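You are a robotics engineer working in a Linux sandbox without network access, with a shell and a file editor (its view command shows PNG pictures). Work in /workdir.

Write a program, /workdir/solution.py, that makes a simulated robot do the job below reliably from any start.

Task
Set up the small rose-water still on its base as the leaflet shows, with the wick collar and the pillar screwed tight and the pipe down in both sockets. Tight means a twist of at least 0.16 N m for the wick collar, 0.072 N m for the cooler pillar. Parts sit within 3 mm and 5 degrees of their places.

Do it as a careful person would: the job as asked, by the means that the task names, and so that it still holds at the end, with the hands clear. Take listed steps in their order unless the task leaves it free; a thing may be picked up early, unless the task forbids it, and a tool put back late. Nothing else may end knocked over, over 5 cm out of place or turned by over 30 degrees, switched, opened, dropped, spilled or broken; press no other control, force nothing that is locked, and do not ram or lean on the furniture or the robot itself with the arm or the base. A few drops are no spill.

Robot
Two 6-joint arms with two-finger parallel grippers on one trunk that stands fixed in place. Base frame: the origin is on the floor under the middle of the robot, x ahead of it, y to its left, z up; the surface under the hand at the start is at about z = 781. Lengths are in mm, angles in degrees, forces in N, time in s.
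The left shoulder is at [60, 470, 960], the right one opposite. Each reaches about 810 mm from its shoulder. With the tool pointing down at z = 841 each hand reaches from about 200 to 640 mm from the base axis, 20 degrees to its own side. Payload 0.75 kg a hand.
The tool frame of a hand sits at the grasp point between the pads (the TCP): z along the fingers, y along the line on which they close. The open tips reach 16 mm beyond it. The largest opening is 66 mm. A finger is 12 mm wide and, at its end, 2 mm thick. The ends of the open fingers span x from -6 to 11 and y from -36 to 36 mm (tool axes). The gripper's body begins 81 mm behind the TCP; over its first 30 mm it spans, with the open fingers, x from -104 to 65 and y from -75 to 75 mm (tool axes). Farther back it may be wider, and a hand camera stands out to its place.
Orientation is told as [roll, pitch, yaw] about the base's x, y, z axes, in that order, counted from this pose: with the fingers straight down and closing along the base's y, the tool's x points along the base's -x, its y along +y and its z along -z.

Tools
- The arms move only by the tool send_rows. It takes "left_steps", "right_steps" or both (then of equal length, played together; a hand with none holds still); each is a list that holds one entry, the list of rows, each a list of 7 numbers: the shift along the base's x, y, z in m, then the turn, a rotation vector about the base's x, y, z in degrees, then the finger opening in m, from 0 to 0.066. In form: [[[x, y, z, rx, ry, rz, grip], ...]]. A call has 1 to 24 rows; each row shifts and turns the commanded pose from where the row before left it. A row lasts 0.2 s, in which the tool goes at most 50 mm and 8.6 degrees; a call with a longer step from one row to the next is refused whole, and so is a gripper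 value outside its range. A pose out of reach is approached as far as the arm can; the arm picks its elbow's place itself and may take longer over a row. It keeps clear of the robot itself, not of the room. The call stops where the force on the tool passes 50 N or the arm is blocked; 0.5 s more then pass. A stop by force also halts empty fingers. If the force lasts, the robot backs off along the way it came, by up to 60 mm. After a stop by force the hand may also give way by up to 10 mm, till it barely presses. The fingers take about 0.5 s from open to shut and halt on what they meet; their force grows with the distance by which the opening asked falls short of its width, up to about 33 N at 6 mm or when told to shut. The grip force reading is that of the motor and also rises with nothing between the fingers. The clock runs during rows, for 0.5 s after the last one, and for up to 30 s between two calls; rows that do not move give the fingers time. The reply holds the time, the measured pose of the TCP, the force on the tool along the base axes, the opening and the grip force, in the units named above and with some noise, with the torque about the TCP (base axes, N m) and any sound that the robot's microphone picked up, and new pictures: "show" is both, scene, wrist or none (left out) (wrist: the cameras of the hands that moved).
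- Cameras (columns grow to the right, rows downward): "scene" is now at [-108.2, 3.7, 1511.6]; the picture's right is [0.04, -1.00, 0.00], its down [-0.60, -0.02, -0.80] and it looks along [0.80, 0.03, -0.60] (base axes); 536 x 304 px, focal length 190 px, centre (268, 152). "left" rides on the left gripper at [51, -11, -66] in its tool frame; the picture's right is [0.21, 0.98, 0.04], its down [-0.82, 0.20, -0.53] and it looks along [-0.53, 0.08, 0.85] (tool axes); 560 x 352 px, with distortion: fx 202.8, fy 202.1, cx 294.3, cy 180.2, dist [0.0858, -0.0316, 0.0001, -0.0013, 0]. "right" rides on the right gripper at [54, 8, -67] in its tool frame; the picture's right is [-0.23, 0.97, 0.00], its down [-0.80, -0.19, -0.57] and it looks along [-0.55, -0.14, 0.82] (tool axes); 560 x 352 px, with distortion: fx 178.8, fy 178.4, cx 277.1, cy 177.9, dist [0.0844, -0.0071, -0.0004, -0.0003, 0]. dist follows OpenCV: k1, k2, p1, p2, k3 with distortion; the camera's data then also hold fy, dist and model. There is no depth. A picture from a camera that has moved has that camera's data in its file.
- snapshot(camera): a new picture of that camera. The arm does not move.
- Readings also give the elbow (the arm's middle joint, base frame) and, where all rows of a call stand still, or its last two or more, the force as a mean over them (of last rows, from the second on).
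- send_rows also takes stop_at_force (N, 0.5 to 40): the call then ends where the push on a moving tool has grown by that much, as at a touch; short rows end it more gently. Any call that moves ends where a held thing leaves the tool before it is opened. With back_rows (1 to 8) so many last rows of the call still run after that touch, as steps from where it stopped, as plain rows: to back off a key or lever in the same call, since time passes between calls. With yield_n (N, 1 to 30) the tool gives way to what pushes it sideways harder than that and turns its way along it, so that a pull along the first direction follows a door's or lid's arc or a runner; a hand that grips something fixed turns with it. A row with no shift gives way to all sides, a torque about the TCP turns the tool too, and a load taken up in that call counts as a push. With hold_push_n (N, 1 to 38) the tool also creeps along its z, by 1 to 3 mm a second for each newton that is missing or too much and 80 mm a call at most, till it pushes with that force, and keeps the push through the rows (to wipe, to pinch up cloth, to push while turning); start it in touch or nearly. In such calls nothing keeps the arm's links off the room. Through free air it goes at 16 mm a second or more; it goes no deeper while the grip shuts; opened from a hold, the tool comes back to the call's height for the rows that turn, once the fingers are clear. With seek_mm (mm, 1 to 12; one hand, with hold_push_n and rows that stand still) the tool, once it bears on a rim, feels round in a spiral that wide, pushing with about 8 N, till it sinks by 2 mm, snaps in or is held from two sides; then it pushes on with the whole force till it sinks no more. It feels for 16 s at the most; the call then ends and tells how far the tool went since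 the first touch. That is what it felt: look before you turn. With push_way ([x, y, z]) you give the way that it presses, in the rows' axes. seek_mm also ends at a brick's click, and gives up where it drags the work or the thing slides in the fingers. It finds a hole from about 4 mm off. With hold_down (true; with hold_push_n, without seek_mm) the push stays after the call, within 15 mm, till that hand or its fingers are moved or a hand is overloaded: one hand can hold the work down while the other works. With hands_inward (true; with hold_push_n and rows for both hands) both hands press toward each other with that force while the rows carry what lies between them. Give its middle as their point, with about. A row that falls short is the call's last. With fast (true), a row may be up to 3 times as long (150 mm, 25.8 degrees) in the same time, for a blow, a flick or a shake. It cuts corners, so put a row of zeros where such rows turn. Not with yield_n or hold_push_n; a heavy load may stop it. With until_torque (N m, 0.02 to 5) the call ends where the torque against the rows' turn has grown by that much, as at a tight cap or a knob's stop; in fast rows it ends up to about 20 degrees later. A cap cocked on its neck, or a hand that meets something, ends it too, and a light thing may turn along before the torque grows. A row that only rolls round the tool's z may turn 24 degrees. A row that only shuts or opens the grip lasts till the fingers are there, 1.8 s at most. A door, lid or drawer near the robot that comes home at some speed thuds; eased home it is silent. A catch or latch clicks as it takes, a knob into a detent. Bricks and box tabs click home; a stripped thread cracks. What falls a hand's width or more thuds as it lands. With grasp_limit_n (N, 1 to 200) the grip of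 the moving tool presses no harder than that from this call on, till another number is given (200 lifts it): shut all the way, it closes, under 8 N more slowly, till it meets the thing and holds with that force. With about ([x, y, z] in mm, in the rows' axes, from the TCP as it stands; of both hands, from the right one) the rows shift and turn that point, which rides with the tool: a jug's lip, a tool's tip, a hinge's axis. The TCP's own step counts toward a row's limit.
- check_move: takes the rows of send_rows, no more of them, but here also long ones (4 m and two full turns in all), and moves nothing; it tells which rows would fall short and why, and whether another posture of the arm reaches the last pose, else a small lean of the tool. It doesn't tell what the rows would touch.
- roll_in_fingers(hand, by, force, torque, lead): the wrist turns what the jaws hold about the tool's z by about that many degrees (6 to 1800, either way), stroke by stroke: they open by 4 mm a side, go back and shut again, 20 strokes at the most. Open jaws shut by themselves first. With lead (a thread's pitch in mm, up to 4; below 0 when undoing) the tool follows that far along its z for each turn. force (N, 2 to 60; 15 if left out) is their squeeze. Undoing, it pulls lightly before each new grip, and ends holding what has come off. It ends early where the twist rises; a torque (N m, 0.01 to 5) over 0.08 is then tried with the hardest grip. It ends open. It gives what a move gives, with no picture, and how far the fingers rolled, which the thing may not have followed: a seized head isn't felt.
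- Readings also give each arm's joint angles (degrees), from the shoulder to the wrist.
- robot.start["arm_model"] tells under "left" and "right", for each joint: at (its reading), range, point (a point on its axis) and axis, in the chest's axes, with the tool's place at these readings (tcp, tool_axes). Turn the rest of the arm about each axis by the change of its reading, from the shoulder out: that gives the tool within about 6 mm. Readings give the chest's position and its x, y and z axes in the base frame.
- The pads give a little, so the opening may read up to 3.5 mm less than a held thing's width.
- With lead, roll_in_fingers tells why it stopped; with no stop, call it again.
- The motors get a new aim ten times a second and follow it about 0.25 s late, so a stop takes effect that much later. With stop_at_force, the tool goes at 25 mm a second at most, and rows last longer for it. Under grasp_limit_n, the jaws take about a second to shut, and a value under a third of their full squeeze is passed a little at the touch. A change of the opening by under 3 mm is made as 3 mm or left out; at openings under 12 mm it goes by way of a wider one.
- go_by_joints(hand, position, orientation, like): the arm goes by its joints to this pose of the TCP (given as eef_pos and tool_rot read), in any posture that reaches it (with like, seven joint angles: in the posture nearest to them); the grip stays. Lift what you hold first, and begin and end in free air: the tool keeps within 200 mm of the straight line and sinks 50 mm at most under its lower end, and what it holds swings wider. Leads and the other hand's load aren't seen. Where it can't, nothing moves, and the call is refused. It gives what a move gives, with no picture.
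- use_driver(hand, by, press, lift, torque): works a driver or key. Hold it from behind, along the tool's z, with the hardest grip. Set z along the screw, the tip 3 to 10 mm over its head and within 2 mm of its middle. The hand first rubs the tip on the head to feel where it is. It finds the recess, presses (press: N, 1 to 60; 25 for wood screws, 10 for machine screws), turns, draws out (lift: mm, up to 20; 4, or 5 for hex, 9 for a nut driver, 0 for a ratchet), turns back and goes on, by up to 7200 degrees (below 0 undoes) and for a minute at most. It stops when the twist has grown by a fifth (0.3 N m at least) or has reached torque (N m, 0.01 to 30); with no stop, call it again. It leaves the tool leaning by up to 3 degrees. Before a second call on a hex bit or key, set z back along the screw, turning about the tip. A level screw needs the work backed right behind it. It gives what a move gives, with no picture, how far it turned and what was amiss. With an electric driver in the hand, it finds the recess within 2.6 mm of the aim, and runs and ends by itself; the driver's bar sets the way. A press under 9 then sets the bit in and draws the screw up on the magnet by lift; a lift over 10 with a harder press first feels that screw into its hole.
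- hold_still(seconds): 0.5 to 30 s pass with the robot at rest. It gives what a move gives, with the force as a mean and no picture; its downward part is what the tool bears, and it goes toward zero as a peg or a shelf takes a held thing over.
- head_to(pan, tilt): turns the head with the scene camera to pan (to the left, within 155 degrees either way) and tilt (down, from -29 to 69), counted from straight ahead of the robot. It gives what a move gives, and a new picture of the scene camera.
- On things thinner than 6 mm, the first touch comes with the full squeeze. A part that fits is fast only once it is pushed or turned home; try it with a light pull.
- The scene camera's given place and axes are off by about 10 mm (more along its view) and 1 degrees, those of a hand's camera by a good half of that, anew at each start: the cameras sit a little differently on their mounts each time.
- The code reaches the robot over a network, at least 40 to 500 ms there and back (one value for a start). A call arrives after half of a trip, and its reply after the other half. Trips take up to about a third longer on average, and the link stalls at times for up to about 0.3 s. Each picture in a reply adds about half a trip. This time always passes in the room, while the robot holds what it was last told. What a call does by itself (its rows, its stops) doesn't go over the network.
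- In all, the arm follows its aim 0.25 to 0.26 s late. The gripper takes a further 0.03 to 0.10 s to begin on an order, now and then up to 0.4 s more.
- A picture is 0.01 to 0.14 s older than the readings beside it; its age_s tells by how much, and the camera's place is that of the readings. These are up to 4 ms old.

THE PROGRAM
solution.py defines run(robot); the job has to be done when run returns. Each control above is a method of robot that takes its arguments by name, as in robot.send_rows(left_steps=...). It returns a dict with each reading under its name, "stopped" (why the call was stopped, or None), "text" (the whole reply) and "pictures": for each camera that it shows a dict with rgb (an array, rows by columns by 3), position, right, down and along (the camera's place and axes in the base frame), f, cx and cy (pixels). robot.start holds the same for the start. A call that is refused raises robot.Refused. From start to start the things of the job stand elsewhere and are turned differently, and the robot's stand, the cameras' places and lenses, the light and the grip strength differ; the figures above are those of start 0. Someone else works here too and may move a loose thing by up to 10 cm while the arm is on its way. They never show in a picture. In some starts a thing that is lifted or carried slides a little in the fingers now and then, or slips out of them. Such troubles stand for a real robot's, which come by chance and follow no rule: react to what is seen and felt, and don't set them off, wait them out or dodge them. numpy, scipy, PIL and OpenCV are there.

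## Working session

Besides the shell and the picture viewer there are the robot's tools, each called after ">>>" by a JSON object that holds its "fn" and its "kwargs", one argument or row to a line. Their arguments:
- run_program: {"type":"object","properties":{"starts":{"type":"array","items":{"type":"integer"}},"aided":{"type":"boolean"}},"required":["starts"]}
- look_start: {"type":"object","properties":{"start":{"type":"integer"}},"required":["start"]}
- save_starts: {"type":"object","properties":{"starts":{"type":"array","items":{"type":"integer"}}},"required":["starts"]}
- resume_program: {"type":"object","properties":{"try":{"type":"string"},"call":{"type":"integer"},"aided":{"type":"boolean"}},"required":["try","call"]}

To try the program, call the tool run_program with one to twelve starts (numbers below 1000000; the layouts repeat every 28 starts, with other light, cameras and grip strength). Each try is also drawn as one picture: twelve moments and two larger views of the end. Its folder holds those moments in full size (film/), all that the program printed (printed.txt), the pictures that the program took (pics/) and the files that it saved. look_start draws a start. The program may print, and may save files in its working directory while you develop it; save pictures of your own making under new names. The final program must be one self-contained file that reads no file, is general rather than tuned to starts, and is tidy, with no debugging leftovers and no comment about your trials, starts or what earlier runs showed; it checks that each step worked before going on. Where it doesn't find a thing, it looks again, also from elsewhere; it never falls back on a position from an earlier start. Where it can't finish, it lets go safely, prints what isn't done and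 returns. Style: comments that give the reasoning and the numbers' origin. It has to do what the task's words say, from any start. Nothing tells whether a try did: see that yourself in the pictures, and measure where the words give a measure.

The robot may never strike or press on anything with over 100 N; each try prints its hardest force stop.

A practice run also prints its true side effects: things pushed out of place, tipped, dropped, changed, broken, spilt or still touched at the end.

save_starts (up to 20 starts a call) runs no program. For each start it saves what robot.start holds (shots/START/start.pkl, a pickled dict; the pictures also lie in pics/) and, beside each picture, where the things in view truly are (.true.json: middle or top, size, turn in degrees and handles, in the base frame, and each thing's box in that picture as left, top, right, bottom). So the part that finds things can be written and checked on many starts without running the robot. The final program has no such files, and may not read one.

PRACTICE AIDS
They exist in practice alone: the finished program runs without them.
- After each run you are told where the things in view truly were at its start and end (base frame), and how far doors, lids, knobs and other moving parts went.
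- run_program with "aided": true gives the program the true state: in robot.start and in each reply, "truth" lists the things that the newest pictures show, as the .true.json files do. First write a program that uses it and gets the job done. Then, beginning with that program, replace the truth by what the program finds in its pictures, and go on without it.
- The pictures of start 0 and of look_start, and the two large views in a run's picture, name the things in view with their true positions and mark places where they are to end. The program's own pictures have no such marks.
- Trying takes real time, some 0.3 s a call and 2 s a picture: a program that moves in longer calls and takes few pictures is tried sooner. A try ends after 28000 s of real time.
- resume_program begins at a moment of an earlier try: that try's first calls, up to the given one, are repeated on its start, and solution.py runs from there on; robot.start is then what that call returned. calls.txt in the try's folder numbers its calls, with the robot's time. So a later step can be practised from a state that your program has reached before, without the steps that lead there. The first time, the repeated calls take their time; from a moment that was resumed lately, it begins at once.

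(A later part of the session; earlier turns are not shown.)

View /workdir/dev/m1.png

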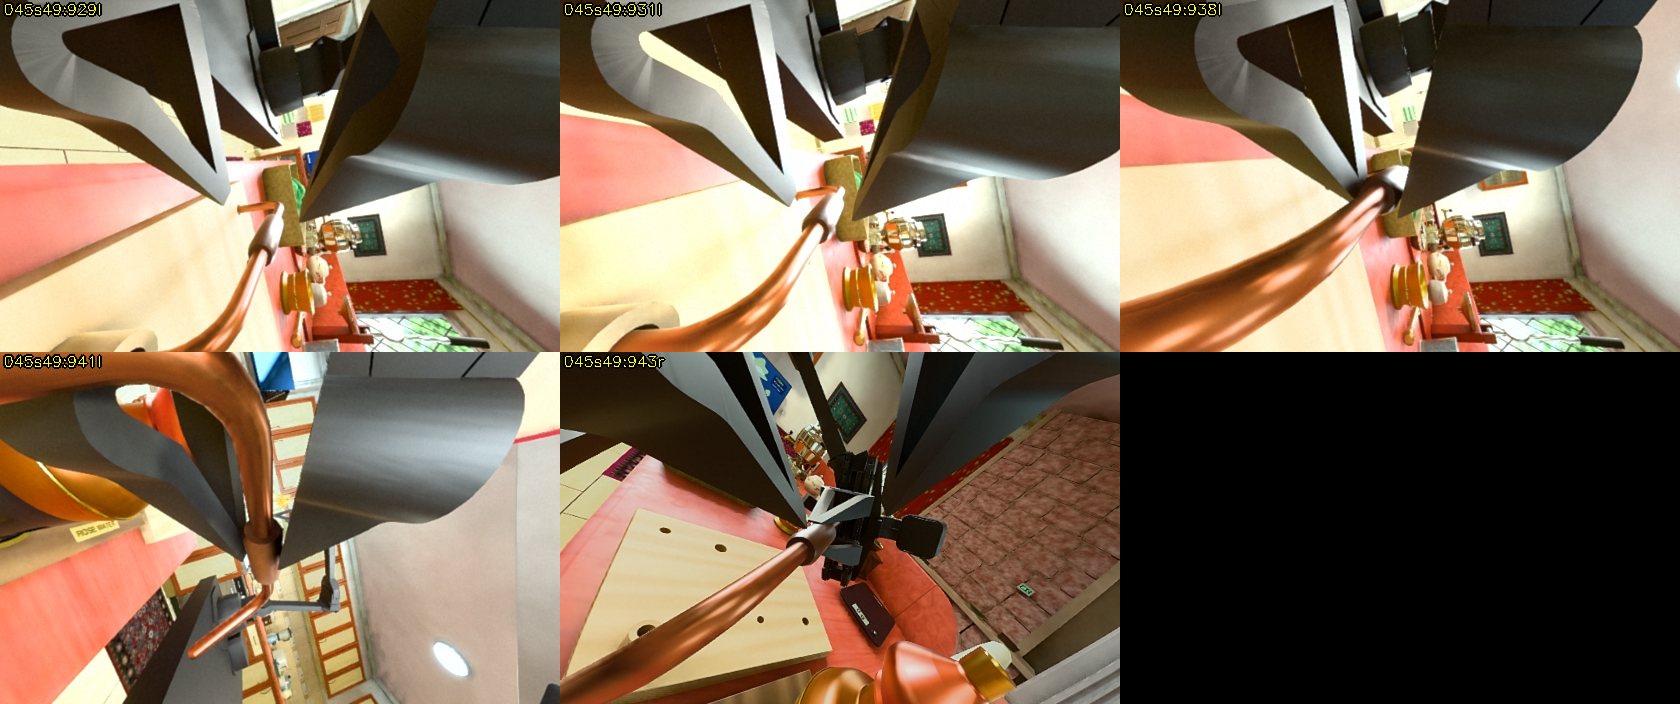

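```bash
cd /workdir; wc -l src/*; ls dev
```

```text
   159 src/a_kinematics.py
   190 src/b_rig.py
   217 src/c_camera.py
   149 src/d_shapes.py
   188 src/e_fit.py
   290 src/f_scene.py
   130 src/g_room.py
   338 src/h_plan.py
   402 src/i_handling.py
   279 src/j_job.py
  2342 total
F10.pkl
__pycache__
an6.py
bias.py
build.py
c1.py
cal2.py
calcheck.py
cam0.py
ch.py
ch2.py
cl.py
cl2.py
dbg3.py
desc.sh
design.py
det0.py
det1.py
dt.py
e1.py
e_.py
ed.py
env.py
f1.py
f2.py
feas.py
feas2.py
feas3.py
feas4.py
feas5.py
fit2.py
fitkin.py
fitshape.py
fr.py
j2.pkl
j2.py
j2b.py
kin0.py
lag.py
m1.png
m2.png
mock.py
mont.py
o1.txt
o2.txt
pd.py
pics.py
plot.py
r1.py
rec.py
res.py
seg.sh
sfm0.py
sh3.py
stiff.py
summ.py
t1.py
t1_.py
t2.py
t3.py
t4.py
t5.py
t6.py
t7.py
t8.py
t9.py
tab.py
tab.txt
tq.py
tr.py
tw.py
tw2.py
tw3.py
tw4.py
tw5.py
tw6.py
x1.py
x10.py
x11.py
x12.py
x2.py
x3.py
x4.py
x5.py
x6.py
x7.py
x8.py
x9.py
xl.py
```

```bash
cd /workdir; cat src/a_kinematics.py src/b_rig.py
```

```text
from collections import Counter
from contextlib import suppress
from copy import copy
from functools import cached_property, lru_cache, partial
from itertools import chain, islice

import cv2
import numpy as np
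from scipy import ndimage, sparse
from scipy.linalg import block_diag
from scipy.sparse.csgraph import connected_components
from scipy.spatial import ConvexHull, cKDTree
from scipy.spatial.transform import Rotation

# ======================================================================================
# Geometry and the arms' kinematics (mm and degrees throughout)
# ======================================================================================

HANDS = ("left", "right")
MIRROR = {"left": -1.0, "right": 1.0}     # joints 1, 4 and 6 of the left arm count the other way
UP = np.array([0.0, 0.0, 1.0])
TOOL_DOWN = np.diag([-1.0, 1.0, -1.0])    # the tool's axes at roll = pitch = yaw = 0
# Link sizes as robot.start["arm_model"] gives them; the upper arm has a 60 mm dog-leg.
UPPER_ARM = np.array([59.6, 0.0, 300.0])
FOREARM = 300.0
WRIST_TO_TCP = 199.9
# The joints' ranges, less the 3 to 5 degrees that the robot keeps off their ends, and short of a straight elbow or wrist.
JOINT_RANGE = np.array([[-170, -100, 16, -170, 5, -170], [170, 67.5, 173, 170, 122, 170]])
RANDOM = np.random.default_rng(0)


def norm(v):
    return np.linalg.norm(v, axis=-1)


def unit(v):
    return v / np.maximum(norm(v), 1e-9)[..., None]


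def wrap(angle):
    return (angle + 180.0) % 360.0 - 180.0


def heading(v):
    return np.degrees(np.arctan2(v[..., 1], v[..., 0]))


def angle_between(a, b):
    return np.degrees(np.arccos(np.clip((unit(a) * unit(b)).sum(-1), -1, 1)))


def about(axis, angle):
    """Rotation matrices about the coordinate axis 0, 1 or 2."""
    a = np.radians(np.asarray(angle, float))
    i, j = (axis + 1) % 3, (axis + 2) % 3
    rot = np.zeros(a.shape + (3, 3))
    rot[..., axis, axis] = 1
    rot[..., i, i] = rot[..., j, j] = np.cos(a)
    rot[..., j, i] = np.sin(a)
    rot[..., i, j] = -np.sin(a)
    return rot


def turn(vector):
    return Rotation.from_rotvec(np.array(vector, float), degrees=True).as_matrix()


def turn_vector(rot):
    return Rotation.from_matrix(np.array(rot)).as_rotvec(degrees=True)


def pose(pos=(0, 0, 0), rot=np.eye(3)):
    """4 x 4 transforms; positions and rotations may both come in batches."""
    pos = np.asarray(pos, float)
    out = np.zeros(np.broadcast_shapes(pos.shape[:-1], rot.shape[:-2]) + (4, 4))
    out[..., :3, :3], out[..., :3, 3], out[..., 3, 3] = rot, pos, 1
    return out


def inverse(frame):
    return np.linalg.inv(frame)


def moved(frame, shift):
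    return pose(shift) @ frame


def transform(frame, points):
    return points @ np.swapaxes(frame[..., :3, :3], -1, -2) + frame[..., None, :3, 3]


def shoulder(hand):
    return np.array([60.0, -470.0 * MIRROR[hand], 960.0])


def forward(hand, q):
    """Elbow, wrist and tool pose of the ideal arm."""
    q, m = np.asarray(q, float), MIRROR[hand]
    rot = about(2, m * q[..., 0]) @ about(1, q[..., 1])
    elbow = shoulder(hand) + rot @ UPPER_ARM
    rot = rot @ about(1, q[..., 2])
    wrist = elbow + FOREARM * rot[..., 2]
    rot = rot @ about(2, m * q[..., 3]) @ about(1, q[..., 4]) @ about(2, m * q[..., 5])
    return elbow, wrist, pose(wrist + WRIST_TO_TCP * rot[..., 2], rot)


def backward(hand, tool):
    """Joint angles of the ideal arm (elbow up, wrist bent forward). Toward a pose out of reach it is stretched."""
    m, upper = MIRROR[hand], norm(UPPER_ARM)
    w = tool[..., :3, 3] - WRIST_TO_TCP * tool[..., :3, 2] - shoulder(hand)
    cosine = (norm(w) ** 2 - upper ** 2 - FOREARM ** 2) / (2 * upper * FOREARM)
    bend = np.arccos(np.clip(cosine, -1, 1))
    dog_leg = np.arctan2(UPPER_ARM[0], UPPER_ARM[2])
    q1 = heading(w)
    q2 = np.degrees(np.arctan2(norm(w[..., :2]), w[..., 2]) - dog_leg
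                    - np.arctan2(FOREARM * np.sin(bend), upper + FOREARM * np.cos(bend)))
    q3 = np.degrees(bend + dog_leg)
    rest = np.swapaxes(about(2, q1) @ about(1, q2 + q3), -1, -2) @ tool[..., :3, :3]
    q4 = heading(rest[..., 2])
    q5 = np.degrees(np.arccos(np.clip(rest[..., 2, 2], -1, 1)))
    q6 = np.degrees(np.arctan2(rest[..., 2, 1], -rest[..., 2, 0]))
    return np.stack([m * q1, q2, q3, m * q4, q5, m * q6], -1)


# What separates an arm's readings from the truth, with the spread to be expected of each term:
# joint zeros (6), the camera on its bracket (shift 3, turn 3), the arm on the trunk (3 and 3).
ERROR_SPREAD = np.array([1, .5, .5, 3, 3, 3, 5, 5, 5, .4, .4, .4, 2.5, 2.5, 2.5, .3, .3, .3])


def mounting(hand, errors):
    return pose(shoulder(hand) + errors[12:15], turn(errors[15:18])) @ pose(-shoulder(hand))


def true_tool(hand, errors, q):
    return mounting(hand, errors) @ forward(hand, q + errors[:6])[2]


def joints_for(hand, errors, tool):
    return backward(hand, inverse(mounting(hand, errors)) @ tool) - errors[:6]


def difference(a, b):
    """Shift and turn (base axes) that lead from pose b to pose a."""
    return np.concatenate([a[..., :3, 3] - b[..., :3, 3],
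                           turn_vector(a[..., :3, :3] @ np.swapaxes(b[..., :3, :3], -1, -2))], -1)


def jacobian(hand, q, focus=np.eye(4)):
    """Shift and turn of the tool, or of a frame on it, for one degree of each joint."""
    return difference(forward(hand, q + 0.01 * np.eye(6))[2] @ focus, forward(hand, q)[2] @ focus).T / 0.01


def read_joints(hand, reply):
    """Joint readings come in steps of 0.1 degrees (1 mm at the tool); the pose reading refines them."""
    q = np.delete(np.array(reply[hand + "_joint angles"], float), 2)
    rot = Rotation.from_euler("xyz", reply[hand + "_tool_rot"], degrees=True).as_matrix() @ TOOL_DOWN
    miss = difference(pose(reply[hand + "_eef_pos"], rot), forward(hand, q)[2])
    jac = jacobian(hand, q)
    return q + np.linalg.solve(jac.T @ jac + 2 * np.eye(6), jac.T @ miss)
# ======================================================================================
# Driving the arms
# ======================================================================================

FULL_OPENING = 66.0
PAD = np.array([2.5, 0.0, 16.0])      # the middle of the fingertips, in the tool frame


class Failure(Exception):
    """A step did not work out."""


class Arm:
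    def __init__(self, rig, hand):
        self.rig, self.hand = rig, hand
        self.errors = np.zeros(len(ERROR_SPREAD))
        self.load, self.load_width = None, 0.0    # the thing in the fingers, and their gap on it
        self.view = None               # the last picture of the hand's camera
        self.adrift = True             # whether `aim` is only a guess, as it is at first and after a stop
        self.update()
        self.aim = self.q              # the joint angles that the motors are told
        self.wanted = self.q           # where the joints are meant to be
        self.drag = np.full(6, 0.5)    # for the three big joints: 0 after a move down in angle, 1 after one up
        self.trim = np.zeros((2, 6))   # what the last moves have shown beyond lag(), for either way
        self.opening = FULL_OPENING

    def reading(self, name):
        return self.rig.reply[f"{self.hand}_{name}"]

    def update(self):
        self.q = read_joints(self.hand, self.rig.reply)
        self.tool = true_tool(self.hand, self.errors, self.q)

    @property
    def frame(self):
        return self.tool

    @property
    def hold(self):
        """The tool's pose in the frame of its load."""
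        return inverse(self.load.frame) @ self.tool

    @property
    def pinch(self):
        """The point of its load that the pads have."""
        return self.hold[:3] @ [*PAD - 8 * UP, 1] / self.load.scale

    def goes_with(self, other):
        return self is other

    @property
    def gap(self):
        return self.reading("finger_gap")

    @property
    def still_holds(self):
        return self.gap > 0.5 * self.load_width - 0.8

    @property
    def other(self):
        return next(arm for arm in self.rig.arms.values() if arm is not self)

    def joints_for(self, tool):
        return joints_for(self.hand, self.errors, tool)

    def lag(self, q):
        """Degrees by which the big joints stop beyond their aim, as measured. The shoulder's friction grows
        with the arm's lever: it is 3 degrees (30 mm) when a stretched arm rises."""
        lever = norm((forward(self.hand, q)[1] - shoulder(self.hand))[:2])
        falling, rising = self.trim + [[0.09, 0.0056 * lever, 0.55, 0, 0, 0], [-0.09, 0.0025 * (lever - 350), 0.15, 0, 0, 0]]
        return falling + self.drag * (rising - falling)

    def anchor(self, q):
        """Rows are relative; this absolute move tells where the commanded pose is."""
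        goal = forward(self.hand, q)[2]
        angles = Rotation.from_matrix(goal[:3, :3] @ TOOL_DOWN).as_euler("xyz", degrees=True)
        self.rig.call("go_by_joints", hand=self.hand, position=goal[:3, 3].tolist(), orientation=angles.tolist(),
                      like=np.insert(q, 2, 0).tolist())
        self.aim, self.wanted, self.adrift = q, self.q, False
        self.trim *= 0

    def aims(self, path):
        """Motor aims that lead the joints along a path."""
        # A tiny move is not worth turning the shoulder's friction round.
        rate = [12, 5 * (np.abs(path[:, 1] - self.wanted[1]).max() > 0.25 or self.drag[1] < 1), 5, 0, 0, 0]
        aims = []
        for q in path:
            self.drag = np.clip(self.drag + (q - self.wanted) * rate, 0, 1)
            self.wanted = q
            aims.append(q - self.lag(q))
        return aims

    def follow(self, path, focus, **options):
        """Whatever the point `focus` of the tool ends off its path goes into the trim for the next move."""
        self.rig.play({self: self.aims(path)}, **options)
        if focus is not None:
            shift = ((forward(self.hand, self.q)[2] - forward(self.hand, self.wanted)[2]) @ pose(focus))[:3, 3]
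            jac = jacobian(self.hand, self.wanted, pose(focus))[:3]
            miss = np.linalg.solve(jac.T @ jac + 0.5 * np.eye(6), jac.T @ shift)
            self.trim = np.clip(self.trim + np.minimum([2 - 2 * self.drag, 2 * self.drag], 1) * miss, -1.5, 1.5)
            self.wanted = self.wanted + miss

    def trace(self, tools, focus=None, **options):
        """Lead the tool through these poses, as nearly as the joints' ranges allow."""
        path = np.unwrap(np.vstack([self.wanted, self.joints_for(tools)]), period=360, axis=0)[1:].clip(*JOINT_RANGE)
        if norm(difference(true_tool(self.hand, self.errors, path), tools)).max() > 20:
            raise Failure(f"a move would leave the {self.hand} arm's reach")
        self.follow(path, focus, **options)

    def glide(self, goal, step=10, focus=PAD / 2):
        """Go straight to a pose, `step` mm to a row."""
        start = true_tool(self.hand, self.errors, self.wanted)
        way = difference(goal, start)
        share = np.linspace(0, 1, int(max(norm(way[:3]) / step, norm(way[3:]) / 4)) + 2)[1:, None]
        self.trace(pose(start[:3, 3] + share * way[:3], turn(share * way[3:]) @ start[:3, :3]), focus)

    def sweep(self, stations, speed=1.0):
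        """Joint angles, one set to a row, straight from station to station, with a soft start and stop."""
        stations = np.vstack([self.wanted, stations])
        fine = np.vstack([np.linspace(a, b, 30) for a, b in zip(stations, stations[1:])])
        steps = difference(*(forward(self.hand, part)[2] for part in (fine[1:], fine[:-1])))
        rows = np.cumsum(np.r_[0, np.maximum(norm(steps[:, :3]) / 40, norm(steps[:, 3:]) / 7.5) / speed + 1e-6])
        count = int(rows[-1]) + 3
        pace = np.minimum(np.minimum(np.arange(count), np.arange(count)[::-1]) + 1, 3)
        return np.array([np.interp(np.cumsum(pace) / pace.sum() * rows[-1], rows, joint) for joint in fine.T]).T

    def grip(self, opening, **options):
        self.opening = float(np.clip(opening, 0, FULL_OPENING))
        self.rig.play({self: [self.aim]}, rest=1, **options)


class Rig:
    def __init__(self, robot):
        self.robot, self.reply = robot, robot.start
        self.arms = {hand: Arm(self, hand) for hand in HANDS}

    def call(self, control, **arguments):
        try:
            self.reply = {**self.reply, "pictures": {}, "heard": "", **getattr(self.robot, control)(**arguments)}
        except self.robot.Refused as refusal:
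            raise Failure(f"{control} was refused: {refusal}") from refusal
        for arm in self.arms.values():
            arm.update()
        return self.reply

    def views(self):
        views = [View(name, self.reply) for name in self.reply["pictures"]]
        for view in views:
            if view.name in HANDS:
                view.tool, view.frame = view.placed(self.arms[view.name].errors)
                self.arms[view.name].view = view
        return views

    def snapshot(self, camera):
        self.call("snapshot", camera=camera)
        return self.views()[0]

    def play(self, paths, rest=0, show=None, **options):
        """Send lists of joint aims as rows; a shorter list waits at its end."""
        length = max(len(path) for path in paths.values()) + rest
        rows = {}
        for arm, path in paths.items():
            frames = forward(arm.hand, np.vstack([arm.aim, *path] + [path[-1]] * (length - len(path))))[2]
            rows[arm], arm.aim = difference(frames[1:], frames[:-1]), path[-1]
        # A row may span 50 mm and 8.6 degrees; longer ones are cut up.
        cuts = 1 + np.max([np.maximum(norm(r[:, :3]) / 49, norm(r[:, 3:]) / 8.5) for r in rows.values()], 0).astype(int)
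        for arm, steps in rows.items():
            steps = np.repeat(steps / cuts[:, None], cuts, 0)
            rows[arm] = np.c_[steps[:, :3] / 1000, steps[:, 3:], np.full(len(steps), arm.opening / 1000)].tolist()
        for first in range(0, cuts.sum(), 24):
            pictures = {"show": show} if show and first + 24 >= cuts.sum() else {}
            self.call("send_rows", **{arm.hand + "_steps": [rows[arm][first:first + 24]] for arm in rows},
                      **pictures, **options)
            for arm in paths:
                arm.adrift |= "out of reach" in self.reply["text"]
            if trouble := self.trouble():
                for arm in paths:
                    arm.aim, arm.wanted, arm.adrift = arm.q, arm.q, True
                raise Failure(trouble)

    def trouble(self):
        for arm in self.arms.values():
            if arm.load and not arm.still_holds:
                return f"the {arm.load.name} has slipped out of the fingers"
        # A wrist that lets go while it is twisted is also reported so, but it is short by degrees only.
        if "out of reach" in self.reply["text"] and "short by 0.0 mm" not in self.reply["text"]:
            return "a pose was out of reach"
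        if "thud" in str(self.reply["heard"]):
            return "something was heard to fall"
        return self.reply["stopped"]
```

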